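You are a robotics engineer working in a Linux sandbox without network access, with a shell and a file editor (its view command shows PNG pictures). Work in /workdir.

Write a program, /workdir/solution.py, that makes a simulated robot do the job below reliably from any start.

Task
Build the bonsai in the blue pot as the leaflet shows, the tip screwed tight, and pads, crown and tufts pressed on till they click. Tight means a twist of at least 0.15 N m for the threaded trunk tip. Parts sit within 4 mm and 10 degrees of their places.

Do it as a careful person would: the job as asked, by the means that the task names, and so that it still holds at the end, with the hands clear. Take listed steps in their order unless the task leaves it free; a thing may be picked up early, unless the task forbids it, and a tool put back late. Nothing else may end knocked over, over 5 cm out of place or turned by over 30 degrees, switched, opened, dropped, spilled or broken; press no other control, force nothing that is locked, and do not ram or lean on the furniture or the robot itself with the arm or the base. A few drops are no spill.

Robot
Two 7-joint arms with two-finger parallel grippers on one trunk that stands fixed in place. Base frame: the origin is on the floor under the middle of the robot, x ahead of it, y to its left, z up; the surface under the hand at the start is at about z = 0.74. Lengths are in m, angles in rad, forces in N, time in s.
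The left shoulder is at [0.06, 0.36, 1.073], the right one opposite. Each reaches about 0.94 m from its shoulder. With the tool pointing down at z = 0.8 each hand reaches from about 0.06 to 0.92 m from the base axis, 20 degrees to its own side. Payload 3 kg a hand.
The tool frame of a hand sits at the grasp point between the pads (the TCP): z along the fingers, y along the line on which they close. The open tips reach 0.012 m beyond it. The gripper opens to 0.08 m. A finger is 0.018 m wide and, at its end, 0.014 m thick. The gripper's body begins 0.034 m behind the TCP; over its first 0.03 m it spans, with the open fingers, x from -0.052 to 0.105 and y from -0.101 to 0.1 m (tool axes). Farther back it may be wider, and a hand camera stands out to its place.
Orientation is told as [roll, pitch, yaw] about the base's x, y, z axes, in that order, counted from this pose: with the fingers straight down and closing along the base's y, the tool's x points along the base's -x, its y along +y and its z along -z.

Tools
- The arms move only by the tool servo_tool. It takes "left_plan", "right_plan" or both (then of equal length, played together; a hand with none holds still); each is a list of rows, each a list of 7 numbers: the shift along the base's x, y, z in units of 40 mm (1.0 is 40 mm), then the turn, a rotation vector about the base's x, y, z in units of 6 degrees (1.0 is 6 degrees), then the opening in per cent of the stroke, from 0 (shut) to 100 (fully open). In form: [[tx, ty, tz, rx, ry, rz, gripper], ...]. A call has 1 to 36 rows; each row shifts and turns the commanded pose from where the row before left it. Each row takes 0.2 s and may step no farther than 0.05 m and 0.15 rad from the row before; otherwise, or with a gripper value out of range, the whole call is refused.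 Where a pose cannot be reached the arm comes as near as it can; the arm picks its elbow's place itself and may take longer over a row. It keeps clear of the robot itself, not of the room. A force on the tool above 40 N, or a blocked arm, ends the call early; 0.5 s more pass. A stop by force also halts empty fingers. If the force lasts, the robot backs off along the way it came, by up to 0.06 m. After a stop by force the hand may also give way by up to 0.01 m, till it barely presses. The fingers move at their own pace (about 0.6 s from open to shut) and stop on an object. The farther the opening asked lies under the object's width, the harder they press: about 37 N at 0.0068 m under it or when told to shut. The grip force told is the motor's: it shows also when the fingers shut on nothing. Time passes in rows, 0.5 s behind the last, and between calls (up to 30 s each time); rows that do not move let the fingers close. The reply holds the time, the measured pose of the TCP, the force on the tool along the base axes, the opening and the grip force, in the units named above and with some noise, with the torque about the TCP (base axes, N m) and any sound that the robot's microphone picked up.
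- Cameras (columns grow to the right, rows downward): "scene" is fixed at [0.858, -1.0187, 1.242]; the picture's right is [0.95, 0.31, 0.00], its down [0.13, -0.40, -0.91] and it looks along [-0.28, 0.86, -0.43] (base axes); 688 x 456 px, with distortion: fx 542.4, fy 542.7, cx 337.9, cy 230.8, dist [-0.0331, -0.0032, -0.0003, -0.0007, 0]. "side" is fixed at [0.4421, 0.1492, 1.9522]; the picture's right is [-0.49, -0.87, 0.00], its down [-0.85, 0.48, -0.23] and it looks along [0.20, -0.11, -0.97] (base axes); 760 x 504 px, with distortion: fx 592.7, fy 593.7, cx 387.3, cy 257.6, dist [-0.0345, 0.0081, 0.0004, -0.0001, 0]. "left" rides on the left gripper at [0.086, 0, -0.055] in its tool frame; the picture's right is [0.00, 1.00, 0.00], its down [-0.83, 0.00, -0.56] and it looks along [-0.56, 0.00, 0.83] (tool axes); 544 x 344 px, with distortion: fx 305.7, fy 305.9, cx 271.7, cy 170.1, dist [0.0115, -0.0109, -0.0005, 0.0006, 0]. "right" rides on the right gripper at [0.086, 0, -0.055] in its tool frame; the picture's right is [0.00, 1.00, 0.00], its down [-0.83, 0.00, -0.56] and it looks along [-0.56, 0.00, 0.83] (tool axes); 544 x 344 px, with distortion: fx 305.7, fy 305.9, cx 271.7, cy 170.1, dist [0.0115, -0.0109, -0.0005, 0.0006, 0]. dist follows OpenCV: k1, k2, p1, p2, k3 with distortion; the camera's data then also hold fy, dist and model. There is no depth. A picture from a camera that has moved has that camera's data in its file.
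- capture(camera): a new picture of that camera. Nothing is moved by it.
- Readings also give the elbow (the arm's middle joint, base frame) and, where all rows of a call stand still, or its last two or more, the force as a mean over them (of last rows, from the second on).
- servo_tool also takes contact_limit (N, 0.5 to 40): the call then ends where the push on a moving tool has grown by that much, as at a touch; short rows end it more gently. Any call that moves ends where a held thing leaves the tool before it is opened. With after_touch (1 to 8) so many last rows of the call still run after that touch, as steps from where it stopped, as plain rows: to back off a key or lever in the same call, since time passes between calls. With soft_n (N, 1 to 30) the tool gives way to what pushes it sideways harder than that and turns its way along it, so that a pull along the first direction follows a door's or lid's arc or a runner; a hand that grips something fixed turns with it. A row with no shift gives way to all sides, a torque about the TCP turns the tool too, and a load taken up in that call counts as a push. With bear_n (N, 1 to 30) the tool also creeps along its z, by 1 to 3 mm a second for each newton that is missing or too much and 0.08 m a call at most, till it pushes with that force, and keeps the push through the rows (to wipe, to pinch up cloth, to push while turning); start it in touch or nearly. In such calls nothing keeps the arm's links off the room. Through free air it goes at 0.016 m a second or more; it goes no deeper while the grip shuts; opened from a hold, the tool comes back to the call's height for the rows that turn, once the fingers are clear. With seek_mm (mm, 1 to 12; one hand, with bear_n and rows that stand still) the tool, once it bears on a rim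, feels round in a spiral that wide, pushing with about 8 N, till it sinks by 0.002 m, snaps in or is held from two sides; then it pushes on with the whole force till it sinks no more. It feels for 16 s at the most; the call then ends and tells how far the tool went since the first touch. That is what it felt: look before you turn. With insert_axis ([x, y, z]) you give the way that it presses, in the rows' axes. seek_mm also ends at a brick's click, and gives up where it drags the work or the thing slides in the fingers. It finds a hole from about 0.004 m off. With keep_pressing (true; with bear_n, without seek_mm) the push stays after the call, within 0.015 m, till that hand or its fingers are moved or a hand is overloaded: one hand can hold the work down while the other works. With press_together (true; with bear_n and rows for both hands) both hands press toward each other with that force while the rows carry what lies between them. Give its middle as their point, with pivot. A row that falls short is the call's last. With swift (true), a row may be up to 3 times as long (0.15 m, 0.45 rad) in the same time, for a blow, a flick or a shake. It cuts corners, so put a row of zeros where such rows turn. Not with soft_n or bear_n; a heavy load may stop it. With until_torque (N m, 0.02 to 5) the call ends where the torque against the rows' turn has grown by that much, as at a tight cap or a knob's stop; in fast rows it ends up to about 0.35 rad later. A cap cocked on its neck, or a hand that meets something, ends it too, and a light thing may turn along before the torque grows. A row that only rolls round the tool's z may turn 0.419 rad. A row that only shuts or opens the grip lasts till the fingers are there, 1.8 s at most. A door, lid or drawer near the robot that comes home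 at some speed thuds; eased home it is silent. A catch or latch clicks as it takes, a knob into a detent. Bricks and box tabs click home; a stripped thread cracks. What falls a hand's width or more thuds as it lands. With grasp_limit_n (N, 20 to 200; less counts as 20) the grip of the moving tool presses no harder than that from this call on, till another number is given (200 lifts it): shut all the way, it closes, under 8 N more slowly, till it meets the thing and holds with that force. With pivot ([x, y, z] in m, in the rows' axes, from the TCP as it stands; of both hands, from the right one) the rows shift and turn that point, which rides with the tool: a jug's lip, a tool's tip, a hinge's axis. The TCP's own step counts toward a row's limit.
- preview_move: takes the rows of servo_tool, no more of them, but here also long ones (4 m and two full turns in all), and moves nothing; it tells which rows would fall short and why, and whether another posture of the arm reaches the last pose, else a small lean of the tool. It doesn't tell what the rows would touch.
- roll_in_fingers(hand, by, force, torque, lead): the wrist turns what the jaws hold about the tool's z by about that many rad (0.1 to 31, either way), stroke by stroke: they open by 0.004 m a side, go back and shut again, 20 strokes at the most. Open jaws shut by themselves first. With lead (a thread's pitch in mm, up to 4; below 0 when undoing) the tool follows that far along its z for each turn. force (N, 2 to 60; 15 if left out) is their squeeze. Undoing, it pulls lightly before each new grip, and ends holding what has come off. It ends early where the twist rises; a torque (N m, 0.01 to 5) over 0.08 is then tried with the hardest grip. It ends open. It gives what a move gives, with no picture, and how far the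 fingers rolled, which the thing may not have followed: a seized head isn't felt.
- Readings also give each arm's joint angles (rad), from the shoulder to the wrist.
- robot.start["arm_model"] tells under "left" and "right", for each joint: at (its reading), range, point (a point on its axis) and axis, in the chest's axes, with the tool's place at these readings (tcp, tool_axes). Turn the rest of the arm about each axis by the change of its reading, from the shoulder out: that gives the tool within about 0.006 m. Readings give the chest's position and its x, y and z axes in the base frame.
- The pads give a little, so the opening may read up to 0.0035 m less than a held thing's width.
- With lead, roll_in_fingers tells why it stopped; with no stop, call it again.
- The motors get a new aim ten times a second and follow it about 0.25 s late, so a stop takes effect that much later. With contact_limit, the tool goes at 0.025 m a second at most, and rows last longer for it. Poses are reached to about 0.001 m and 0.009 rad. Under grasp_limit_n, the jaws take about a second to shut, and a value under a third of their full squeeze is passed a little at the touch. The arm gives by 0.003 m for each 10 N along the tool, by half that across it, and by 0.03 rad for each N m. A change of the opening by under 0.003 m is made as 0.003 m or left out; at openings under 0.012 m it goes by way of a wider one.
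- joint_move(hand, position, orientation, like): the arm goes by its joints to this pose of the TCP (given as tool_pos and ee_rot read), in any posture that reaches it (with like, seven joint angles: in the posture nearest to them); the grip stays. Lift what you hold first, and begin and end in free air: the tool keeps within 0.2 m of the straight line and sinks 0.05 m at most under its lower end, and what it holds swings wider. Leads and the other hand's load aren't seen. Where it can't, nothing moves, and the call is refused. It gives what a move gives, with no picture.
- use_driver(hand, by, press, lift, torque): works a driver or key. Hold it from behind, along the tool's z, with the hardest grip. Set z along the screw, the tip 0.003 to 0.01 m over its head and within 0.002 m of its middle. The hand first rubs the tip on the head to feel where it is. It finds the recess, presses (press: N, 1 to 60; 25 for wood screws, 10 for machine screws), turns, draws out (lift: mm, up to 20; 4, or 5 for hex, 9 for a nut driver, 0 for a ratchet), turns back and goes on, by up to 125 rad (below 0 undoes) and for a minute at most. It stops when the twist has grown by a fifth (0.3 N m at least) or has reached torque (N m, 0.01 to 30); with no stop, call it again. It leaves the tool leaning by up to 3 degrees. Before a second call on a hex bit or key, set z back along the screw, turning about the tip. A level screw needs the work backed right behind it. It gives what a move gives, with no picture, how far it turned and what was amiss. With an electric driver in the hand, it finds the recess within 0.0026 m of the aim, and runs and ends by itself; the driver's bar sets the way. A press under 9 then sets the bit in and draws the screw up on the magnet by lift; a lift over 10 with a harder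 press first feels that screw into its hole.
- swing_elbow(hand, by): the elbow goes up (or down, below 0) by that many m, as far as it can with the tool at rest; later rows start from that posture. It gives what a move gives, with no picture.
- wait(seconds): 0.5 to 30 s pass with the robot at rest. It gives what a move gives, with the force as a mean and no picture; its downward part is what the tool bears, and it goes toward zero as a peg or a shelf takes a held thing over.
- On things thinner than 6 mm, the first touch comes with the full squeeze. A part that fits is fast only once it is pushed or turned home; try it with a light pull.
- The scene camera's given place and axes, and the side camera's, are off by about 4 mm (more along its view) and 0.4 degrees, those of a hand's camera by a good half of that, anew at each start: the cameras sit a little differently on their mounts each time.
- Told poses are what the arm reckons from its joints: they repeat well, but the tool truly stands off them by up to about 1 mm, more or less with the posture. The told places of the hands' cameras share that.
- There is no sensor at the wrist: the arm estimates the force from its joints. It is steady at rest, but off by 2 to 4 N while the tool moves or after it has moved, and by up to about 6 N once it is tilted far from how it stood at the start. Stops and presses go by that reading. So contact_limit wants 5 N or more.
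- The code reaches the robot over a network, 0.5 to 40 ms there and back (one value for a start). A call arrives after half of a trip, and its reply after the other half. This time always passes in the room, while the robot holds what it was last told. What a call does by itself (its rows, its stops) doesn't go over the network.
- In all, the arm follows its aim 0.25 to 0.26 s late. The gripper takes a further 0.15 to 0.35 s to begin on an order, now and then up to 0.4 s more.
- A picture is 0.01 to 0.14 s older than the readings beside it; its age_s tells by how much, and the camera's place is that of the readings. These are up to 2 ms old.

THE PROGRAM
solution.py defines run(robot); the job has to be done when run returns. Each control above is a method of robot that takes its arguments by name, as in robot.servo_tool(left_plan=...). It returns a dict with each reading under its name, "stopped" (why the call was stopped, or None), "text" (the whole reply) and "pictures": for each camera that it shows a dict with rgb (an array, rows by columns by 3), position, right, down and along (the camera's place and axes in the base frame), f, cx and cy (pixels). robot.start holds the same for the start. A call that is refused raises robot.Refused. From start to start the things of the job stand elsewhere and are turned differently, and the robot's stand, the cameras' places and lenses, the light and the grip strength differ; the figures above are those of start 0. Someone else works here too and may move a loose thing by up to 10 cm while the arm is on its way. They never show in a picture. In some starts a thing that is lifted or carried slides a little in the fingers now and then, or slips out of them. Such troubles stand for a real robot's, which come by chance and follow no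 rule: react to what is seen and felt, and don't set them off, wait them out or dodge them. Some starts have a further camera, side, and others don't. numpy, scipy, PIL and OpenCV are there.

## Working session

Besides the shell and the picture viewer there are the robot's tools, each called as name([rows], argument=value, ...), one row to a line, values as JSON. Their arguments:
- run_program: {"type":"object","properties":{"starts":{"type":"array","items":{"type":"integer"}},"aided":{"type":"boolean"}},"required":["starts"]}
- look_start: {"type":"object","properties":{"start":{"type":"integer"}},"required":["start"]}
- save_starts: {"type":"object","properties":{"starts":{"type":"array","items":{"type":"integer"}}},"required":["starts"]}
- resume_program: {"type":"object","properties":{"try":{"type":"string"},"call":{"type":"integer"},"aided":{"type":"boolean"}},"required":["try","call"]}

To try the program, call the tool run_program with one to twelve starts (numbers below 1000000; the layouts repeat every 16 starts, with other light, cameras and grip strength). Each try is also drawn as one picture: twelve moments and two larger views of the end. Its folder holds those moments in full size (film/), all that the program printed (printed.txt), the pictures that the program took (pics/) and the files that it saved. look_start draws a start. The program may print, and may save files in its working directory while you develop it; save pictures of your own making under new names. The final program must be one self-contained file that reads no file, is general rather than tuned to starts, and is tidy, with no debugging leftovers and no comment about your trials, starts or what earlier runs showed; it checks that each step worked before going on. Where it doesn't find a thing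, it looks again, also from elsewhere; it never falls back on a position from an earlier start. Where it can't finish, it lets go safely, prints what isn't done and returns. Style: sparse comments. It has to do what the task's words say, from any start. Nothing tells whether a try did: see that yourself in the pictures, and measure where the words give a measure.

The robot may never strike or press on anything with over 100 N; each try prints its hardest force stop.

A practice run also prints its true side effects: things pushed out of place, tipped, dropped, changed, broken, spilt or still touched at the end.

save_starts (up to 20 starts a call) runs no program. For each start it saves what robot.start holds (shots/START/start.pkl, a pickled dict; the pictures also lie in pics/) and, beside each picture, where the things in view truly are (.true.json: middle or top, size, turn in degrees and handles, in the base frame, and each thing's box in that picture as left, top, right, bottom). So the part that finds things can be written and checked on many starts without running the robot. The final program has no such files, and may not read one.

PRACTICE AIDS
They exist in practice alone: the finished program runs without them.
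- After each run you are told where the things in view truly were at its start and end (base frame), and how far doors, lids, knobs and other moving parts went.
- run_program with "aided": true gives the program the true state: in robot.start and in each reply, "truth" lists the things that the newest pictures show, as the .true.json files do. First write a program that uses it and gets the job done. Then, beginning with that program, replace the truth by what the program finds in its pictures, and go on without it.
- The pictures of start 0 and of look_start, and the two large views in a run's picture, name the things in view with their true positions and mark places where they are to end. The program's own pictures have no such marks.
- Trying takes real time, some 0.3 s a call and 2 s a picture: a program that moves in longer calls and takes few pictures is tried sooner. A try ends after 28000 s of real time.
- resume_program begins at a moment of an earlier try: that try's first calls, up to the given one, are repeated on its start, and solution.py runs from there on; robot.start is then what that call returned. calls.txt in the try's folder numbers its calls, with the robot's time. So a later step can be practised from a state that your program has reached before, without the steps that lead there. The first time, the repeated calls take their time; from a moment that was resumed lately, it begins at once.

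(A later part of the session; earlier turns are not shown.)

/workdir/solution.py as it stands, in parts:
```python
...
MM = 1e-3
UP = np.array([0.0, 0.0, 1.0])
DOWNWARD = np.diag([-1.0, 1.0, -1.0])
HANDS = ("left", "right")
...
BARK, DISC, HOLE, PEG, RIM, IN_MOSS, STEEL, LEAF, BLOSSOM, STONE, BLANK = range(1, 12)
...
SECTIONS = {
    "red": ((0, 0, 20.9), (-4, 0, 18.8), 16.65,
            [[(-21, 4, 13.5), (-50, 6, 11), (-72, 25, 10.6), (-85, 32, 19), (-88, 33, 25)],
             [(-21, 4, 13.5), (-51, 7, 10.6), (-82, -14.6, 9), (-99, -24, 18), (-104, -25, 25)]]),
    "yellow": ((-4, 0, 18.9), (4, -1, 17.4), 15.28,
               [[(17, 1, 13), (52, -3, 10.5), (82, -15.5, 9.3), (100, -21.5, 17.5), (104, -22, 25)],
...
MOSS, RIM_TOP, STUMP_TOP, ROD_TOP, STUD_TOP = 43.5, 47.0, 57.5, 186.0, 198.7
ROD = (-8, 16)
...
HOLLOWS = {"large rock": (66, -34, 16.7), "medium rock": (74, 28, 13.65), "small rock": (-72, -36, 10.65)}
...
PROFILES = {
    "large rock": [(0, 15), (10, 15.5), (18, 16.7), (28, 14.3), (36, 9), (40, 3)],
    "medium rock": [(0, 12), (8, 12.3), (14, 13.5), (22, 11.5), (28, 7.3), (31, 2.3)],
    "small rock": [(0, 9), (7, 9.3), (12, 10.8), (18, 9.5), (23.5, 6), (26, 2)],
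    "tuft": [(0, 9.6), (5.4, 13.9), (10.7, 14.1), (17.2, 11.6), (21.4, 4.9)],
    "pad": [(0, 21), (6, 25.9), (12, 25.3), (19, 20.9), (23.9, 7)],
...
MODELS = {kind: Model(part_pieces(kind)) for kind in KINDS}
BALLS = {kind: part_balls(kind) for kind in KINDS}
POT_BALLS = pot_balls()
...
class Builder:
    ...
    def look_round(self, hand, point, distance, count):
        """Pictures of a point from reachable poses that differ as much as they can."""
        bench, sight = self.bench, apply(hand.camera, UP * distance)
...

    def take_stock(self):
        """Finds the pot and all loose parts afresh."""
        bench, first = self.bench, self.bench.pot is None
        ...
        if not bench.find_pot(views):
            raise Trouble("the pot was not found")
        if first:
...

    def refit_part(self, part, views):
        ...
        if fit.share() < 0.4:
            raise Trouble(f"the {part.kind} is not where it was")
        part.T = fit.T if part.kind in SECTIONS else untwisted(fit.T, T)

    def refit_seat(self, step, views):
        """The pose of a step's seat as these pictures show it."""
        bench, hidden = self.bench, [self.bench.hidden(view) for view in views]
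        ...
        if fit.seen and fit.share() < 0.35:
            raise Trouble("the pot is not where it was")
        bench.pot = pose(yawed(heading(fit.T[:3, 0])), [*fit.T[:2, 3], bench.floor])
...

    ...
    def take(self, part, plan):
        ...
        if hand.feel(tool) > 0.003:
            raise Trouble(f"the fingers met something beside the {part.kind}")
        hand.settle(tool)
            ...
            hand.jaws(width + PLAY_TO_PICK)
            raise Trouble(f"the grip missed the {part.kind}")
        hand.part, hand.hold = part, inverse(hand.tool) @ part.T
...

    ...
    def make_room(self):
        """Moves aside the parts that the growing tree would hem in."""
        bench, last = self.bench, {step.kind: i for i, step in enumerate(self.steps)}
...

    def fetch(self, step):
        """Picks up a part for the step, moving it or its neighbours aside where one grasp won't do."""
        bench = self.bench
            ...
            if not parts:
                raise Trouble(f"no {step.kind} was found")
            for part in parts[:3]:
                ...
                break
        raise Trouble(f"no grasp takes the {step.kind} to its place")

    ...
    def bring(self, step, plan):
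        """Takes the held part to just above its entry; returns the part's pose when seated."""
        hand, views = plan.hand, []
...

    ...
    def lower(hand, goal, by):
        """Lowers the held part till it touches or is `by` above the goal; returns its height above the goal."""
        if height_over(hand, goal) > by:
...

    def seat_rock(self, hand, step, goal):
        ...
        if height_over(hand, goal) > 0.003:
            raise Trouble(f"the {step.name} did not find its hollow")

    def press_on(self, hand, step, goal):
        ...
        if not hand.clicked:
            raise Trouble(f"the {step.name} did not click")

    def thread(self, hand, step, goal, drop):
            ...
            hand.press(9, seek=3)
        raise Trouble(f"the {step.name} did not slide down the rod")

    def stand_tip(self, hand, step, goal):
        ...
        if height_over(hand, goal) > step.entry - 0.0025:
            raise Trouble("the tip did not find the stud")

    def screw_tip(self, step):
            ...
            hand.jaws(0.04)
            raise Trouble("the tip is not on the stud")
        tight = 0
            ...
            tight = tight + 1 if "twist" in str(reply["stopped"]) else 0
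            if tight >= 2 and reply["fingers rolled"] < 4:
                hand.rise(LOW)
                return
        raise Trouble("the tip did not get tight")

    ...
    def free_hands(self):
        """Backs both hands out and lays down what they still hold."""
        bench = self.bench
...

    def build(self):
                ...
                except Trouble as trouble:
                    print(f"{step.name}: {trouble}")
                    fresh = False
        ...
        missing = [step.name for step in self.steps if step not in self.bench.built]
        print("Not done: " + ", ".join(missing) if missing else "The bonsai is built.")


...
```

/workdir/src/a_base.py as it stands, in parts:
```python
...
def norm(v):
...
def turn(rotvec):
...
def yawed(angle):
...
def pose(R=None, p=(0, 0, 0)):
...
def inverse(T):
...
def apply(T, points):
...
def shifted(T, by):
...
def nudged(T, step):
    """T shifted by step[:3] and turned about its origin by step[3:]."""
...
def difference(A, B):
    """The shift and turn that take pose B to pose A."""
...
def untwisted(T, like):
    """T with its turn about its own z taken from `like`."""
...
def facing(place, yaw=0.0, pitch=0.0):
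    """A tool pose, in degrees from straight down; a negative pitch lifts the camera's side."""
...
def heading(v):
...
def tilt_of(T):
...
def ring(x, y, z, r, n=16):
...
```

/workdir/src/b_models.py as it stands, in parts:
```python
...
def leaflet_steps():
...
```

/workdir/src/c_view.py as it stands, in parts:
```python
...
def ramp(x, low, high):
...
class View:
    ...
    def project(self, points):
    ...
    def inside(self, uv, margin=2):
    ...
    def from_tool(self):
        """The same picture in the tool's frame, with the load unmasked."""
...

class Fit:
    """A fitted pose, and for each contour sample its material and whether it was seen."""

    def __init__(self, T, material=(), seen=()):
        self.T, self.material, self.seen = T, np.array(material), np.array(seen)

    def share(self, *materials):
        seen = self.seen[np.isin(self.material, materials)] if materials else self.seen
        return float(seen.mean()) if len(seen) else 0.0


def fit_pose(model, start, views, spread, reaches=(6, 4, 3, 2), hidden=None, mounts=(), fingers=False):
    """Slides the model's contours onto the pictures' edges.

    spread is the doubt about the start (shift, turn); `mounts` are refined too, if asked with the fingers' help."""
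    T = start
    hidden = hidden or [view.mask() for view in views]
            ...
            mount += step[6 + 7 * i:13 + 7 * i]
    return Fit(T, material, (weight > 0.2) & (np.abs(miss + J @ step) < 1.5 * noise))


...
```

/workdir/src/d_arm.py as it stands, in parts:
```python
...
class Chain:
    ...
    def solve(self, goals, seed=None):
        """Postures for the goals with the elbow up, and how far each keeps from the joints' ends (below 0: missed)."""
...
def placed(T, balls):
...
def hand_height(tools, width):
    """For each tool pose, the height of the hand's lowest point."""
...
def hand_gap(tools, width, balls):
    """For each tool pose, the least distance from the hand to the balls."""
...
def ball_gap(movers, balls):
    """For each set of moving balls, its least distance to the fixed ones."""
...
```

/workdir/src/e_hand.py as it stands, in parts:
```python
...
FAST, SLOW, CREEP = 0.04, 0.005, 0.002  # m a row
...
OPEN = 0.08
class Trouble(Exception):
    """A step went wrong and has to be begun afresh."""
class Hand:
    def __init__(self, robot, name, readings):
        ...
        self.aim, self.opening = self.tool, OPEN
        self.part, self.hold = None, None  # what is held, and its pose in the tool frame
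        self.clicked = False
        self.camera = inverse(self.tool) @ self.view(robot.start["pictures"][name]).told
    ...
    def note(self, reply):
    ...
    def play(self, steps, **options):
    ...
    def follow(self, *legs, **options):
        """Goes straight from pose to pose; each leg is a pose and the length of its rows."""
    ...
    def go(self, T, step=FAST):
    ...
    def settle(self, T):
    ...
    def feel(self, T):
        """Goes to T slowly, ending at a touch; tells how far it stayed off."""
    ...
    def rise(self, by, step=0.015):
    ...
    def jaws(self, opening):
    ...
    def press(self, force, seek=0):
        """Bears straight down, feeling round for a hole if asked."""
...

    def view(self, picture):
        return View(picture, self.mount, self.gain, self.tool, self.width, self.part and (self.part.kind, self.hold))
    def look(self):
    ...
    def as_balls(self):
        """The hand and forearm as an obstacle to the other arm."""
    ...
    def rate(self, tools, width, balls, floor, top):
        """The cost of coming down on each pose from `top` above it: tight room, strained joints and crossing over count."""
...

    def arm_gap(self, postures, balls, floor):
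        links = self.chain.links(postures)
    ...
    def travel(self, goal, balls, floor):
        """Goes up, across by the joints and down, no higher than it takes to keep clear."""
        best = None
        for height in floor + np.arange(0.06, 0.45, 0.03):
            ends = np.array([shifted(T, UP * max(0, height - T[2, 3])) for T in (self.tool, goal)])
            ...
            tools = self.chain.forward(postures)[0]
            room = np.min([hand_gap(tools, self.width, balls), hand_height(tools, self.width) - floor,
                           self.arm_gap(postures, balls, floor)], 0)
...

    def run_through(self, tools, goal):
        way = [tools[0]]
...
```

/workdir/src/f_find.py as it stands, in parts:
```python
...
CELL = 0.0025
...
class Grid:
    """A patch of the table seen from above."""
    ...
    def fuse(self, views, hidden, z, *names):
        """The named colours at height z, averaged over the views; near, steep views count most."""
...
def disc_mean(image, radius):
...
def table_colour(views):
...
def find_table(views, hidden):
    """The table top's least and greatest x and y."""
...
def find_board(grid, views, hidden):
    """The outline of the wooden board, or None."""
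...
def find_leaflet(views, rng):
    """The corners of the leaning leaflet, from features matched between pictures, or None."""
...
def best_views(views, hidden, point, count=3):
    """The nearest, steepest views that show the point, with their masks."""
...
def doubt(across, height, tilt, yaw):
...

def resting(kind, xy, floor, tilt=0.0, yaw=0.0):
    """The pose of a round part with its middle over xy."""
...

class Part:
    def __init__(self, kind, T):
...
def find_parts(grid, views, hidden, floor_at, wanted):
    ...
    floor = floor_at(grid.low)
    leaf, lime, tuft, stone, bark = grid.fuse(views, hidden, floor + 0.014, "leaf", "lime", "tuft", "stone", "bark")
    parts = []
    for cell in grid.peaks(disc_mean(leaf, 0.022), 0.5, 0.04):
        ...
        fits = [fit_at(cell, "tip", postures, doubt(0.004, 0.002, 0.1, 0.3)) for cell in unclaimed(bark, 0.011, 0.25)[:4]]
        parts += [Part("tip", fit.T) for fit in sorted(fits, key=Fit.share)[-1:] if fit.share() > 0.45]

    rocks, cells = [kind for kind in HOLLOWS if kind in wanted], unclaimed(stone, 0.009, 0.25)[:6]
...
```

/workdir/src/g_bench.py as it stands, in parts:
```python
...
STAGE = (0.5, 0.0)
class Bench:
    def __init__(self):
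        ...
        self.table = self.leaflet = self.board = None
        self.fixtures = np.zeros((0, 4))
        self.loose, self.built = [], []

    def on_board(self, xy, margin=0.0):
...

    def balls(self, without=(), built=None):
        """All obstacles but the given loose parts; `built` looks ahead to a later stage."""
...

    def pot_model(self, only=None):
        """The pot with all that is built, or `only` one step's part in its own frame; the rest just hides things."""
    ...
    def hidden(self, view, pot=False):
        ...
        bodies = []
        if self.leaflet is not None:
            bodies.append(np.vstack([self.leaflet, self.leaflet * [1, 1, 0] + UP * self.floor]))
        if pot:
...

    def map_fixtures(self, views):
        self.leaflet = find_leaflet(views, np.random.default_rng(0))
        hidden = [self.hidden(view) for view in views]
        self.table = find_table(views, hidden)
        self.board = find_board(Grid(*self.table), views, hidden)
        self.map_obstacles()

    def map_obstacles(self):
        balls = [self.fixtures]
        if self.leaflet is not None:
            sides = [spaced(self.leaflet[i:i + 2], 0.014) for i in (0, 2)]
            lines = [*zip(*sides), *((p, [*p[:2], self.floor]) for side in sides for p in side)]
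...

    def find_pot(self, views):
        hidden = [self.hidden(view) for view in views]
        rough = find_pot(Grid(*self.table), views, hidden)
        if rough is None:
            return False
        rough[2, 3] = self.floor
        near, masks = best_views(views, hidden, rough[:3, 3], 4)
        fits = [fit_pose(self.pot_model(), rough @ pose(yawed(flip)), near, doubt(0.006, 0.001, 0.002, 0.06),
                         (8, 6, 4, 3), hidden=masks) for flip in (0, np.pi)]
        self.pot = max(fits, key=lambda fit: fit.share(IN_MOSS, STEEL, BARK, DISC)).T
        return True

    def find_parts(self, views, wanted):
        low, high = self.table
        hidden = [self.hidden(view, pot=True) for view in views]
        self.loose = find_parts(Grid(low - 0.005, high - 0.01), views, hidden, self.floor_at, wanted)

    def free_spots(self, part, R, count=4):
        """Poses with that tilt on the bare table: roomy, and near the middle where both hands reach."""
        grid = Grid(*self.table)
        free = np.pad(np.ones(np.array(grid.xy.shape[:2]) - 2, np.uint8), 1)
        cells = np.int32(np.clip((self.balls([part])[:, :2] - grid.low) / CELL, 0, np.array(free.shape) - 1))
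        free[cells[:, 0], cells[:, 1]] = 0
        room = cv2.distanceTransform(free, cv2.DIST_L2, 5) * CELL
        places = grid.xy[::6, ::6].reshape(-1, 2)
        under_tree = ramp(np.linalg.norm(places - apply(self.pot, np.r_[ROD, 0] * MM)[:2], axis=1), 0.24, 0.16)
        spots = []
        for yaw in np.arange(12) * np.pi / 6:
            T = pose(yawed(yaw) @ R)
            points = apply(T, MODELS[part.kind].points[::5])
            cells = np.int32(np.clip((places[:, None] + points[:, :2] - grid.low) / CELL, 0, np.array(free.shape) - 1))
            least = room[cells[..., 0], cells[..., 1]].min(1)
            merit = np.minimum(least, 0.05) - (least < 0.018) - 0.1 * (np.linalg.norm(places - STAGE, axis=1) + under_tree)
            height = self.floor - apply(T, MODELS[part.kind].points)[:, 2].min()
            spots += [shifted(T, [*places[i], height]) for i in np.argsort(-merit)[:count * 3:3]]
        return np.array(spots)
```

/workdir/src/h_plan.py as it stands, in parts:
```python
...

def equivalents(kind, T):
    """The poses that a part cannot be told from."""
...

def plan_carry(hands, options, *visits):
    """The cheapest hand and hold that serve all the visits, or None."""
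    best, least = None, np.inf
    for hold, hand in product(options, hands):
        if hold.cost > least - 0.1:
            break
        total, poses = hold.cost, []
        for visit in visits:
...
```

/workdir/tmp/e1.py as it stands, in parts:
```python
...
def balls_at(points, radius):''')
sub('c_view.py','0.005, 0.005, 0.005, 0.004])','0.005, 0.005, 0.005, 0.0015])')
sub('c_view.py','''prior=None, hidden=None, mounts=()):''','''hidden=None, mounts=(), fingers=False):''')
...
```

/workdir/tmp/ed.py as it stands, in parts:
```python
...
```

```bash
cd /workdir/tmp && cat > e2.py <<'EOF'
from ed import *
# ---- fit: share in the latest picture
cut('c_view.py','class Fit:','def fit_pose','''class Fit:
    """A fitted pose, and for each contour sample its material and whether it was seen."""

    def __init__(self, T, material=(), seen=(), latest=0):
        self.T, self.material, self.seen, self.latest = T, np.array(material), np.array(seen), latest

    def share(self, *materials):
        seen = self.seen[np.isin(self.material, materials)] if materials else self.seen
        return float(seen.mean()) if len(seen) else 0.0

    def belied(self, least):
        """Whether the latest picture should show the contour but shows less than that share of it."""
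        return self.latest > 15 and self.seen[-self.latest:].mean() < least


''')
sub('c_view.py','< 1.5 * noise))','< 1.5 * noise), len(blocks[-1][0]))')

# ---- hand
sub('e_hand.py','''        self.part, self.hold = None, None  # what is held, and its pose in the tool frame
''','''        self.part = self.hold = self.seen = None  # what is held, its pose in the tool frame, and as the camera has it
''')
sub('e_hand.py','''    def view(self, picture):''','''    def twist(self, torque, squeeze):
        """Grips and turns clockwise a little; tells whether the twist grew to that torque."""
        self.opening = 0.0
        self.play([np.zeros(6)], grasp_limit_n=squeeze)
        reply = self.play([np.r_[0, 0, 0, -0.05 * UP]] * 14, until_torque=torque)
        return "torque" in str(reply["stopped"])

    def view(self, picture):''')
sub('e_hand.py','''    def arm_gap(self''','''    def clears(self, tool, balls, floor):
        tools = np.array([tool, shifted(tool, UP * 0.02)])
        return hand_height(tools, self.opening)[0] > floor and hand_gap(tools, self.opening, balls).min() > -0.0005

    def arm_gap(self''')
sub('e_hand.py','''        best = None
        for height''','''        best, width = None, max(self.width, self.opening)
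        for height''')
sub('e_hand.py','hand_gap(tools, self.width, balls), hand_height(tools, self.width) - floor','hand_gap(tools, width, balls), hand_height(tools, width) - floor')
sub('e_hand.py','''    def run_through(self''','''    def unwind(self):
        """Brings the elbow back up where the arm has drifted into another posture."""
        posture = self.chain.solve(self.tool[None])[0][0]
        if np.abs(posture - self.joints).max() > 0.5:
            self.note(self.robot.joint_move(hand=self.name, position=list(self.readings[self.name + "_tool_pos"]),
                                            orientation=list(self.readings[self.name + "_ee_rot"]), like=posture.tolist()))
            self.aim = self.tool

    def run_through(self''')

# ---- finding
sub('f_find.py','''    leaf, lime, tuft, stone, bark = grid.fuse(views, hidden, floor + 0.014, "leaf", "lime", "tuft", "stone", "bark")
''','''    leaf, lime, tuft, stone, bark, *ground = grid.fuse(views, hidden, floor + 0.014,
                                                       "leaf", "lime", "tuft", "stone", "bark", "table", "board")
    tuft = tuft * (disc_mean(np.maximum(*ground), 0.035) > 0.25)
''')
sub('f_find.py','''        parts += [Part("tip", fit.T) for fit in sorted(fits, key=Fit.share)[-1:] if fit.share() > 0.45]
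''','''        parts += [Part("tip", grounded("tip", fit.T, floor_at(fit.T[:2, 3])))
                  for fit in sorted(fits, key=Fit.share)[-1:] if fit.share() > 0.45]
''')
cut('f_find.py','def resting(','class Part:','''def grounded(kind, T, floor):
    return shifted(T, UP * (floor - apply(T, MODELS[kind].points)[:, 2].min()))


def resting(kind, xy, floor, tilt=0.0, yaw=0.0):
    """The pose of a round part with its middle over xy."""
    R = yawed(yaw) @ turn([0, tilt, 0])
    return grounded(kind, pose(R, np.r_[xy, 0] - R @ UP * PROFILES[kind][-1][0] * 0.45 * MM), floor)


''')

# ---- bench
sub('g_bench.py','''        self.fixtures = np.zeros((0, 4))
''','''        self.fixtures = self.reserved = np.zeros((0, 4))
''')
cut('g_bench.py','    def balls(self','    def pot_model','''    def parts(self, kind):
        """The loose parts of a kind, the nearest to the pot first."""
        return sorted((part for part in self.loose if part.kind == kind), key=self.distance)

    def distance(self, part):
        return norm(part.T[:2, 3] - self.pot[:2, 3])

    def balls(self, without=(), built=None, pot=None):
        """All obstacles but the given loose parts; `built` and `pot` look ahead to a later state."""
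        pot = self.pot if pot is None else pot
        parts = [placed(part.T, BALLS[part.kind]) for part in self.loose if part not in without]
        if pot is not None:
            parts += [placed(pot @ step.seat, BALLS[step.kind]) for step in built or self.built]
            parts.append(placed(pot, POT_BALLS))
        return np.vstack([self.fixtures, *parts])

    def swept(self, goal):
        """The room that the pot takes on its way to the goal."""
        way = difference(goal, self.pot)
        return np.vstack([placed(nudged(self.pot, way * t), POT_BALLS[POT_BALLS[:, 2] < MOSS * MM + 0.001])
                          for t in np.linspace(0, 1, int(norm(way[:3]) / 0.02) + 3)])

    def in_way(self, balls):
        return [part for part in self.loose if ball_gap([placed(part.T, BALLS[part.kind])], balls)[0] < 0.005]

    def pot_spots(self, around, radii):
        """Poses round about to which the pot can slide; first those with little in the way, and toward the robot."""
        spots = []
        for radius, way, yaw in product(radii, np.radians([0, 30, -30, 60, -60, 90, -90]), np.radians([0, 20, -20])):
            T = nudged(around, np.r_[-radius * yawed(way)[:, 0], UP * yaw])
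            swept = self.swept(T)
            outline = swept[(swept[:, 2] < self.floor + 0.02)]
            if not any(self.on_board(p[:2], 0.002) for p in outline[::2]) and ball_gap([outline], self.fixtures)[0] > -0.002:
                spots.append((len(self.in_way(swept)) + abs(way) + abs(yaw) + 20 * radius, T))
        return [T for _, T in sorted(spots, key=lambda spot: spot[0])]

''')
cut('g_bench.py','    def map_fixtures','        if self.leaflet is not None:\n            sides','''    def map_fixtures(self, views):
        leaflet = find_leaflet(views, np.random.default_rng(0))
        self.leaflet = self.leaflet if leaflet is None else leaflet
        hidden = [self.hidden(view) for view in views]
        self.table = find_table(views, hidden)
        self.board = find_board(Grid(*self.table), views, hidden)
        self.map_obstacles()

    def map_obstacles(self):
        balls = [np.zeros((0, 4))]
''')
cut('g_bench.py','    def find_pot(self',None,'''    def find_pot(self, views):
        hidden = [self.hidden(view) for view in views]
        rough = find_pot(Grid(*self.table), views, hidden)
        starts = [] if rough is None else [shifted(rough, UP * (self.floor - rough[2, 3])) @ pose(yawed(flip))
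                                           for flip in (0, np.pi)]
        fits = []
        for T in starts + [self.pot] * (self.pot is not None):
            near, masks = best_views(views, hidden, T[:3, 3], 4)
            fits.append(fit_pose(self.pot_model(), T, near, doubt(0.006, 0.001, 0.002, 0.06), (8, 6, 4, 3), masks))
        fits = [fit for fit in fits if fit.share(RIM) > 0.3]
        if fits:
            self.pot = max(fits, key=lambda fit: fit.share(IN_MOSS, STEEL, BARK, DISC)).T
        return bool(fits)

    def find_parts(self, views, wanted):
        low, high = self.table
        hidden = [self.hidden(view, pot=True) for view in views]
        known, self.loose = self.loose, []
        for new in find_parts(Grid(low - 0.005, high - 0.01), views, hidden, self.floor_at, wanted):
            part = next((old for old in known if old.kind == new.kind and old not in self.loose
                         and norm(old.T[:2, 3] - new.T[:2, 3]) < 0.025), new)
            part.T = new.T
            self.loose.append(part)

    def free_spots(self, part, tilt):
        """Poses with that tilt on the bare table: roomy, and near the middle where both hands reach."""
        grid = Grid(*self.table)
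        last = np.array(grid.xy.shape[:2]) - 1
        free = np.pad(np.ones(last - 1, np.uint8), 1)
        cells = np.int32(np.clip((np.vstack([self.balls([part]), self.reserved])[:, :2] - grid.low) / CELL, 0, last))
        free[cells[:, 0], cells[:, 1]] = 0
        room = cv2.distanceTransform(free, cv2.DIST_L2, 5) * CELL
        places = grid.xy[::6, ::6].reshape(-1, 2)
        under_tree = ramp(np.linalg.norm(places - apply(self.pot, np.r_[ROD, 0] * MM)[:2], axis=1), 0.24, 0.16)
        spots = []
        for yaw in np.arange(12) * np.pi / 6:
            T = grounded(part.kind, pose(yawed(yaw) @ turn([0, tilt, 0])), self.floor)
            points = apply(T, MODELS[part.kind].points[::5])
            cells = np.int32(np.clip((places[:, None] + points[:, :2] - grid.low) / CELL, 0, last))
            least = room[cells[..., 0], cells[..., 1]].min(1)
            merit = np.minimum(least, 0.05) - 0.1 * (np.linalg.norm(places - STAGE, axis=1) + under_tree)
            merit[least < 0.02] = -np.inf
            for _ in range(4):
                if np.isfinite(merit.max()):
                    place = places[merit.argmax()]
                    spots += [shifted(T, [*place, 0]) @ pose(yawed(spin)) for spin in (0, np.pi)[:1 + (tilt > 0)]]
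                    merit[np.linalg.norm(places - place, axis=1) < 0.06] = -np.inf
        return np.reshape(spots, (-1, 4, 4))
''')
sub('h_plan.py','''def plan_carry(hands, options, *visits):
    """The cheapest hand and hold that serve all the visits, or None."""
    best, least = None, np.inf
    for hold, hand in product(options, hands):
        if hold.cost > least - 0.1:
            break
''','''def plan_carry(hands, options, *visits, enough=0.0):
    """The cheapest hand and hold that serve all the visits (or any that cost less than `enough`), or None."""
    best, least = None, np.inf
    for hold, hand in product(options, hands):
        if hold.cost > least - 0.1 or least < enough:
            break
''')
sub('h_plan.py','''def equivalents(kind, T):''','''def pot_holds():
    turns = [(0.2 * (k % 2), yawed(k * np.pi / 2)) for k in range(4)]
    options = holds_at(np.r_[ROD, ROD_TOP - 11] * MM, ROD_WIDTH, turns, (0, -15, 15, -28), [(0, 2.5)])
    return sorted(options, key=lambda hold: hold.cost)


def equivalents(kind, T):''')
EOF
python3 e2.py && cat > ../src/i_job.py <<'EOF'


# ---------------------------------------------------------------- the job

SURVEY = [(0.40, 0.42, -22), (0.58, 0.42, -18), (0.62, 0.42, 12), (0.62, 0.24, 12), (0.62, 0.08, -15), (0.40, 0.10, -22)]
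SURVEY_HEIGHT = 0.34
NEAR_POT = 0.3
AWKWARD = 2.0  # a plan's cost above which shifting the pot is worth while
POT_LEEWAY = 0.04
THREAD_LEAD, THREAD_TURN, TIGHT = 1.5, 27, 0.18  # mm, rad, N m
ATTEMPTS = 3


class Builder:
    def __init__(self, robot):
        readings = dict(robot.start)
        self.hands = [Hand(robot, name, readings) for name in HANDS]
        self.bench, self.steps = Bench(), leaflet_steps()
        self.pot_home = None

    # -- getting about

    def other(self, hand):
        return self.hands[hand is self.hands[0]]

    def park(self, hand):
        home = facing((0.33, hand.side * 0.48, self.bench.floor + SURVEY_HEIGHT))
        if norm(difference(hand.tool, home)) > 0.02:
            hand.travel(home, self.bench.balls(), self.bench.floor)
            hand.unwind()

    def move(self, hand, goal):
        self.park(self.other(hand))
        hand.travel(goal, np.vstack([self.bench.balls(), self.other(hand).as_balls()]), self.bench.floor)

    # -- looking

    def survey(self):
        views = {hand: [] for hand in self.hands}
        for hand in self.hands:
            hand.opening = OPEN
            for x, y, pitch in SURVEY:
                self.move(hand, facing((x, hand.side * y, self.bench.floor + SURVEY_HEIGHT), 0, pitch))
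                views[hand].append(hand.look())
            hand.gain[:] = 1 / table_colour(views[hand])
        return sum(views.values(), [])

    def look_round(self, hand, point, distance, count):
        """Pictures of a point from reachable poses that differ as much as they can."""
        bench, sight = self.bench, apply(hand.camera, UP * distance)
        tools = [facing((0, 0, 0), yaw, pitch) for yaw in range(0, 360, 20) for pitch in (-35, -15, 10)]
        tools = np.array([shifted(T, point - apply(T, sight)) for T in tools])
        tools = tools[hand.rate(tools, OPEN, bench.balls() + [0, 0, 0, 0.015], bench.floor + 0.1, 0) < 0.6]
        chosen = []
        while len(chosen) < min(count, len(tools)):
            chosen.append(max(tools, key=lambda T: min(norm(difference(T, U)[3:]) for U in chosen or tools[:1])))
        views = []
        for T in sorted(chosen, key=lambda T: hand.chain.solve(T[None])[0][0, 6]):
            self.move(hand, T)
            views.append(hand.look())
        return views

    def calibrate(self, survey):
        """Learns how the hand cameras really sit, from pictures of the pot and of the fingers."""
        bench, mounts = self.bench, [hand.mount for hand in self.hands]
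        views = sum((self.look_round(hand, apply(bench.pot, UP * 0.1), 0.235, 4) for hand in self.hands[::-1]), [])
        views += [view for view in survey if view.inside(view.project(bench.pot[:3, 3]), 30)]
        model, hidden, pot = bench.pot_model(), [bench.hidden(view) for view in views], bench.pot
        for fingers in (False, True):
            pot = fit_pose(model, pot, views, doubt(0.005, 0.003, 0.003, 0.05), (8, 8, 6, 4, 3, 2), hidden, mounts, fingers).T
        if sum(fit_pose(model, pot, [view], np.full(6, 1e-4), (2,), [mask]).belied(0.4)
               for view, mask in zip(views, hidden)) > 1:
            for mount in mounts:
                mount[:] = 0
            raise Trouble("the pot moved while it was looked at")
        bench.floor = pot[2, 3]
        bench.pot = self.pot_home = pose(yawed(heading(pot[:3, 0])), pot[:3, 3])

    def take_stock(self):
        """Finds the pot and all loose parts afresh."""
        bench, views = self.bench, self.survey()
        bench.map_fixtures(views)
        if not bench.find_pot(views):
            raise Trouble("the pot was not found")
        if self.pot_home is None:
            self.calibrate(views)
        bench.find_parts(views, {step.kind for step in self.steps if step not in bench.built})

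    def refit_part(self, part, views):
        T, lying = part.T, tilt_of(part.T) > 0.1
        if part.kind in SECTIONS or lying:
            spread = doubt(0.004, 0.003, 0.06, 0.1)
        else:
            spread = doubt(0.004, 0.0005, 0.005, 0.001)
        fit = fit_pose(MODELS[part.kind], T, views, spread, (10, 6, 4, 3), [self.bench.hidden(v, pot=True) for v in views])
        if fit.belied(0.45):
            raise Trouble(f"the {part.kind} is not where it was")
        part.T = fit.T if part.kind in SECTIONS else untwisted(fit.T, T)

    def refit_pot(self, views):
        bench = self.bench
        fit = fit_pose(bench.pot_model(), bench.pot, views, doubt(0.0015, 0.0004, 0.001, 0.015), (8, 5, 3, 2),
                       [bench.hidden(view) for view in views])
        if fit.latest > 80 and fit.belied(0.42):
            raise Trouble("the pot is not where it was")
        bench.pot = pose(yawed(heading(fit.T[:3, 0])), [*fit.T[:2, 3], bench.floor])
        return fit.T

    def refit_built(self, step, pot, views, height=0.0007):
        return fit_pose(self.bench.pot_model(step), pot @ step.seat, views, doubt(0.0007, height, 0.006, 0.03),
                        (8, 5, 3, 2), [self.bench.hidden(view) for view in views])

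    def refit_seat(self, step, views):
        """The pose of a step's seat as these pictures show it."""
        pot = self.refit_pot(views)
        if step.on is not None:
            pot = self.refit_built(step.on, pot, views).T @ inverse(step.on.seat)
        return pot @ step.seat

    @staticmethod
    def fit_held(hand, start, view):
        kind = hand.part.kind
        spread = [0.003, 0.001, 0.003, 0.02, 0.08, 0.02] if kind in SECTIONS else [0.003, 0.001, 0.003, 0.01, 0.05, 0.01]
        fit = fit_pose(MODELS[kind], start, [view.from_tool()], np.array(spread), (14, 10, 6, 4, 3))
        if fit.belied(0.4):
            raise Trouble(f"the {kind} has shifted in the fingers")
        return fit.T if kind in SECTIONS else untwisted(fit.T, start)

    def refit_hold(self, hand, view):
        """Corrects the held part's pose; a round part's uneven outline only tells how far it has slid."""
        seen = self.fit_held(hand, hand.seen, view)
        if hand.part.kind in SECTIONS:
            hand.hold = hand.seen = seen
        elif norm(difference(seen, hand.seen)[:3]) > 0.002:
            hand.hold, hand.seen = seen @ inverse(hand.seen) @ hand.hold, seen
        view.load = hand.part.kind, hand.hold

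    # -- planning

    def ahead(self, part, step):
        """The obstacles as they will be when the step's turn comes."""
        index = self.steps.index(step)
        later = {step.kind for step in self.steps[index:]}
        return self.bench.balls([p for p in self.bench.loose if p is part or p.kind not in later], self.steps[:index])

    def at_part(self, part, balls):
        return Visit(equivalents(part.kind, part.T), balls, self.bench.floor)

    def at_seat(self, step, balls, pot=None):
        seat = (self.bench.pot if pot is None else pot) @ step.seat
        return Visit(equivalents(step.kind, seat), balls, self.bench.floor, PLAY_TO_LEAVE, step.entry)

    def plan(self, part, step, enough=0.0):
        balls = self.ahead(part, step)
        return plan_carry(self.hands, holds(part.kind, step.entry), self.at_part(part, balls), self.at_seat(step, balls),
                          enough=enough)

    def plan_alone(self, part, pot=None, enough=0.0):
        """How to pick a part up if no other lay about."""
        balls = self.bench.balls(self.bench.loose, pot=pot)
        return plan_carry(self.hands, holds(part.kind), self.at_part(part, balls), enough=enough)

    def serves(self, pot, thing):
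        """Whether a part can be picked up, or a step's seat be reached with ease, with the pot standing so."""
        if isinstance(thing, Part):
            return self.plan_alone(thing, pot, enough=9) is not None
        balls = self.bench.balls(self.bench.loose, self.steps[:self.steps.index(thing)], pot)
        plan = plan_carry(self.hands, holds(thing.kind, thing.entry), self.at_seat(thing, balls, pot), enough=AWKWARD)
        return plan is not None and plan.cost < AWKWARD

    def first_serving(self, pots, things):
        for pot in pots:
            failed = next((thing for thing in things if not self.serves(pot, thing)), None)
            if failed is None:
                return pot
            things = [failed] + [thing for thing in things if thing is not failed]
        return None

    # -- carrying

    def take(self, part, plan):
        """Picks the part up; False where the closer look shows that the plan won't do."""
        hand, hold, bench, views = plan.hand, plan.hold, self.bench, []
        part.T, hand.opening = plan.start, hold.width + PLAY_TO_PICK
        self.move(hand, shifted(part.T @ inverse(hold.T), UP * HIGH))
        for height in (LOW, 0.03):
            views.append(hand.look())
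            self.refit_part(part, views)
            tool = part.T @ inverse(hold.T)
            if not hand.clears(tool, bench.balls([part]), bench.floor):
                return False
            hand.settle(shifted(tool, UP * height))
        if hand.feel(tool) > 0.003:
            raise Trouble(f"the fingers met something beside the {part.kind}")
        hand.settle(tool)
        hand.jaws(0)
        if not max(hold.width - 0.009, 0.002) < hand.width < hold.width + 0.003:
            hand.jaws(hold.width + PLAY_TO_PICK)
            raise Trouble(f"the grip missed the {part.kind}")
        hand.part, hand.hold = part, inverse(hand.tool) @ part.T
        hand.hold[1, 3] = hold.T[1, 3]
        bench.loose.remove(part)
        hand.seen = self.fit_held(hand, hand.hold, hand.look())
        hand.rise(0.04, 0.008)
        return True

    @staticmethod
    def let_go(hand):
        hand.jaws(hand.width + PLAY_TO_LEAVE + 0.003)
        hand.part = None

    def set_down(self, hand, goal):
        part, tool = hand.part, goal @ inverse(hand.hold)
        self.move(hand, shifted(tool, UP * LOW))
        hand.feel(shifted(tool, -UP * 0.001))
        part.T = grounded(part.kind, hand.tool @ hand.hold, self.bench.floor)
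        self.bench.loose.append(part)
        self.let_go(hand)
        hand.rise(LOW, 0.01)

    def move_aside(self, part, step=None):
        """Takes a part to a free spot, given a step to one from which it can go to its seat; tells whether it did."""
        bench, kind, balls = self.bench, part.kind, self.bench.balls([part])
        tilt = tilt_of(part.T) * (tilt_of(part.T) > 1.2)
        spots = Visit(bench.free_spots(part, tilt), balls, bench.floor, PLAY_TO_LEAVE)
        plan = len(spots.poses) and plan_carry(self.hands, holds(kind), self.at_part(part, balls), spots)
        if plan and step:
            served = spots.poses[np.isfinite(spots.costs(plan.hand, plan.hold))]
            later = self.ahead(part, step)
            starts = Visit(np.vstack([equivalents(kind, T)[:36:9] for T in served]), later, bench.floor)
            onward = plan_carry(self.hands, holds(kind, step.entry), starts, self.at_seat(step, later))
            if onward:
                spots.poses = equivalents(kind, onward.start)
                plan = plan_carry(self.hands, holds(kind), self.at_part(part, balls), spots) or plan
        if plan and self.take(part, plan):
            self.set_down(plan.hand, plan.goal)
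            if tilt or kind in SECTIONS:
                self.take_stock()
        return bool(plan)

    def free_up(self, part, step):
        """Moves the part to a better spot, or else a neighbour out of its way; tells whether it did."""
        if self.move_aside(part, step):
            return True
        plan = self.plan_alone(part)
        for other in self.bench.loose[:] if plan else ():
            visit = Visit(plan.start[None], placed(other.T, BALLS[other.kind]), self.bench.floor)
            if other is not part and np.isinf(visit.costs(plan.hand, plan.hold)[0]) and self.move_aside(other):
                return True
        return False

    def shift_pot(self, goal):
        """Clears the way, lifts the bare pot a little by its rod and sets it down at the goal."""
        bench, swept = self.bench, self.bench.swept(goal)
        bench.reserved = np.vstack([bench.reserved, swept])
        for _ in range(8):
            if not any(map(self.move_aside, bench.in_way(swept))):
                break
        plan = plan_carry(self.hands, pot_holds(), *(Visit(T[None], bench.fixtures, bench.floor) for T in (bench.pot, goal)))
        if bench.in_way(swept) or not plan:
            return
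        hand, hold = plan.hand, inverse(plan.hold.T)
        hand.opening = 0.03
        self.move(hand, shifted(bench.pot @ hold, UP * LOW))
        self.refit_pot([hand.look()])
        hand.settle(shifted(bench.pot @ hold, UP * LOW))
        hand.feel(bench.pot @ hold)
        hand.jaws(0)
        if not 0.003 < hand.width < ROD_WIDTH + 0.002:
            raise Trouble("the grip missed the pot's rod")
        hand.rise(0.008, CREEP)
        way, start = difference(goal, bench.pot), bench.pot
        hand.follow(*((shifted(nudged(start, way * t) @ hold, UP * 0.008), SLOW) for t in np.linspace(0.1, 1, 10)),
                    (goal @ hold, CREEP))
        bench.pot = nudged(goal, difference(hand.tool, goal @ hold) * [1, 1, 0, 0, 0, 1])
        hand.jaws(0.03)
        hand.rise(LOW, 0.01)
        self.refit_pot([hand.look()])

    def place_pot(self):
        """Shifts the bare pot where it bars a part or has a seat out of reach; it ends close to where it stood."""
        bench = self.bench
        for part in [part for part in bench.loose if bench.distance(part) < NEAR_POT]:
            if not self.serves(bench.pot, part):
                spot = self.first_serving(bench.pot_spots(bench.pot, (POT_LEEWAY, 0.08, 0.12)), [part])
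                if spot is not None:
                    self.shift_pot(spot)
                    for _ in range(3):
                        if bench.distance(part) > NEAR_POT or part.T[0, 3] < bench.pot[0, 3] or not self.free_up(part, None):
                            break
        near_home = norm(bench.pot[:3, 3] - self.pot_home[:3, 3]) < POT_LEEWAY + 0.004
        stay = bench.pot if near_home else self.pot_home
        things = [step for step in self.steps if step.kind not in SECTIONS] + [
            part for part in bench.loose if bench.distance(part) < NEAR_POT and part.T[0, 3] > bench.pot[0, 3] - 0.05]
        spot = self.first_serving([stay], things)
        if spot is None:
            spot = self.first_serving(bench.pot_spots(self.pot_home, (POT_LEEWAY,)), things)
        spot = stay if spot is None else spot
        if spot is not bench.pot:
            self.shift_pot(spot)
        bench.reserved = bench.reserved[:0]

    def make_room(self):
        """Moves aside the parts that the growing tree would hem in."""
        bench = self.bench
        for step in {step.kind: step for step in self.steps[len(bench.built) + 1:]}.values():
            for part in bench.parts(step.kind):
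                for _ in range(3):
                    if bench.distance(part) > NEAR_POT or self.plan(part, step, enough=9) or not self.free_up(part, step):
                        break

    def fetch(self, step):
        """Picks up a part for the step, moving it or its neighbours aside where one grasp won't do."""
        for _ in range(6):
            parts = self.bench.parts(step.kind)[:3]
            if not parts:
                raise Trouble(f"no {step.kind} was found")
            part, plan = next(((part, plan) for part in parts for plan in [self.plan(part, step)] if plan), (None, None))
            if plan and self.take(part, plan):
                return plan
            if not plan and not any(self.free_up(part, step) for part in parts):
                break
        raise Trouble(f"no grasp takes the {step.kind} to its place")

    # -- assembling

    def bring(self, step, plan):
        """Takes the held part to just above its entry; returns the part's pose when seated."""
        hand, views = plan.hand, []
        offset = inverse(self.bench.pot @ step.seat) @ plan.goal
        self.move(hand, shifted(plan.goal @ inverse(hand.hold), UP * (step.entry + HIGH)))
        for height in (LOW, 0.014):
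            views.append(hand.look())
            self.refit_hold(hand, views[-1])
            goal = self.refit_seat(step, views) @ offset
            hand.settle(shifted(goal @ inverse(hand.hold), UP * (step.entry + height)))
        return goal

    @staticmethod
    def lower(hand, goal, by):
        """Lowers the held part till it touches or is `by` above the goal; returns its height above the goal."""
        if height_over(hand, goal) > by:
            hand.feel(shifted(hand.aim, UP * (by - height_over(hand, goal))))
        if hand.width < 0.002:
            raise Trouble(f"the {hand.part.kind} slipped out")
        return height_over(hand, goal)

    def seat_rock(self, hand, step, goal):
        across = yawed(heading(hand.tool[:3, 1]) + np.pi / 2)
        for offset in np.vstack([[0, 0, 0], ring(0, 0, 0, 1.8, 4)[[0, 2, 1, 3]], ring(0, 0, 0, 3.2, 8)]) * MM:
            hand.settle(shifted(goal @ inverse(hand.hold), across @ offset + UP * (step.entry + 0.005)))
            if self.lower(hand, goal, -0.003) < 0.003:
                return
            hand.rise(0.004)
        raise Trouble(f"the {step.name} did not find its hollow")

    def press_on(self, hand, step, goal):
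        hand.clicked = False
        self.lower(hand, goal, -0.002)
        for force in (19, 24, 29):
            if not hand.clicked:
                hand.press(force, seek=6 * (height_over(hand, goal) > 0.004))
        if not hand.clicked:
            raise Trouble(f"the {step.name} did not click")

    def thread(self, hand, step, goal, drop):
        depth = drop or -0.002
        for _ in range(3):
            if self.lower(hand, goal, depth) < drop + 0.003:
                return
            hand.press(9, seek=3)
        raise Trouble(f"the {step.name} did not slide down the rod")

    def stand_tip(self, hand, step, goal):
        if self.lower(hand, goal, 0.003) > step.entry - 0.0025:
            hand.press(8, seek=3)
        if height_over(hand, goal) > step.entry - 0.0025:
            raise Trouble("the tip did not find the stud")

    def screw_tip(self, step):
        bench, opening = self.bench, 0.04
        tools = shifted(bench.pot @ step.seat, UP * 0.004) @ YAWS @ inverse(pose(DOWNWARD, UP * 0.017))
        costs = [hand.rate(tools, opening + 0.005, bench.balls(), bench.floor, HIGH) for hand in self.hands]
        hand, cost = min(zip(self.hands, costs), key=lambda pair: np.sort(pair[1])[:18].clip(0, 3).sum())
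        tool = tools[cost.argmin()]
        hand.opening = opening
        self.move(hand, shifted(tool, UP * LOW))
        tool[:2, 3] = self.refit_seat(step, [hand.look()])[:2, 3]
        hand.settle(shifted(tool, UP * 0.03))
        hand.feel(tool)
        hand.settle(tool)
        hand.jaws(0)
        if not 0.02 < hand.width < 0.029:
            bench.built.remove(step)
            raise Trouble("the tip is not on the stud")
        turned = 0.0
        for squeeze in (26, 26, 35, 50, 50):
            for _ in range(3):
                reply = hand.note(hand.robot.roll_in_fingers(hand=hand.name, by=max(THREAD_TURN + 3 - turned, 4),
                                                             lead=THREAD_LEAD, torque=TIGHT + 0.04))
                turned += reply["fingers rolled"]
                if reply["stopped"] or turned > THREAD_TURN:
                    break
            hand.aim, stops = hand.tool, 0
            start = pose(tool[:3, :3], [*tool[:2, 3], max(hand.tool[2, 3], tool[2, 3] - 0.005)])
            for torque in (0.28, TIGHT, TIGHT, TIGHT):
                hand.jaws(opening)
                hand.go(start)
                stops += hand.twist(torque, squeeze)
                if stops == 2:
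                    break
            hand.opening = opening
            hand.play([np.zeros(6)], grasp_limit_n=200)
            if stops == 2:
                hand.rise(LOW)
                return hand
            hand.go(start)
        raise Trouble("the tip did not get tight")

    def place(self, step):
        plan = self.fetch(step)
        hand, goal = plan.hand, self.bring(step, plan)
        if step.kind in HOLLOWS:
            self.seat_rock(hand, step, goal)
        elif step.kind in SECTIONS:
            self.thread(hand, step, goal, plan.hold.drop)
        elif step.kind == "tip":
            self.stand_tip(hand, step, goal)
        else:
            self.press_on(hand, step, goal)
        self.let_go(hand)
        self.bench.built.append(step)
        hand.rise(max(step.entry - height_over(hand, goal), 0) + LOW, 0.01)
        return hand

    def confirm(self, hand, step):
        views = [hand.look()]
        self.refit_built(step, self.refit_pot(views), views, height=0.004)

    def do(self, step):
        hand = None if step in self.bench.built else self.place(step)
        if step.kind == "tip":
            hand = self.screw_tip(step)
        if hand:
            self.confirm(hand, step)

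    def free_hands(self):
        """Backs both hands out and lays down what they still hold."""
        bench = self.bench
        for hand in self.hands:
            if hand.part and hand.width < 0.002:
                hand.part = None
            if not hand.part and not hand.opening:
                hand.opening = max(hand.width + 0.01, 0.03)
                hand.play([np.zeros(6)], grasp_limit_n=200)
            if hand.tool[2, 3] < bench.floor + 0.26:
                hand.rise(bench.floor + 0.26 - hand.tool[2, 3])
            if hand.part:
                part = hand.part
                spots = np.vstack([bench.free_spots(part, tilt) for tilt in {0.0, tilt_of(part.T) * (tilt_of(part.T) > 1.2)}])
                costs = hand.rate(spots @ inverse(hand.hold), hand.width + 0.01, bench.balls(), bench.floor, LOW)
                self.set_down(hand, spots[costs.argmin()])

    def attempt(self, step, fresh):
        """Tries a step till it is done, taking stock after each trouble; tells whether it is."""
        for _ in range(ATTEMPTS):
            try:
                if not fresh:
                    self.free_hands()
                    self.take_stock()
                    if not self.bench.built:
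                        self.place_pot()
                    self.make_room()
                self.do(step)
                return True
            except Trouble as trouble:
                print(f"{step.name}: {trouble}")
                fresh = False
        return False

    def build(self):
        done = 0
        while done < len(self.steps) and self.attempt(self.steps[done], fresh=done > 0):
            done += 1
        self.free_hands()
        for hand in self.hands:
            self.park(hand)
        missing = [step.name for step in self.steps[done:]]
        print("Not done: " + ", ".join(missing) if missing else "The bonsai is built.")


def height_over(hand, goal):
    return (hand.tool @ hand.hold)[2, 3] - goal[2, 3]


def run(robot):
    Builder(robot).build()
EOF
```

```text
(no output)
```

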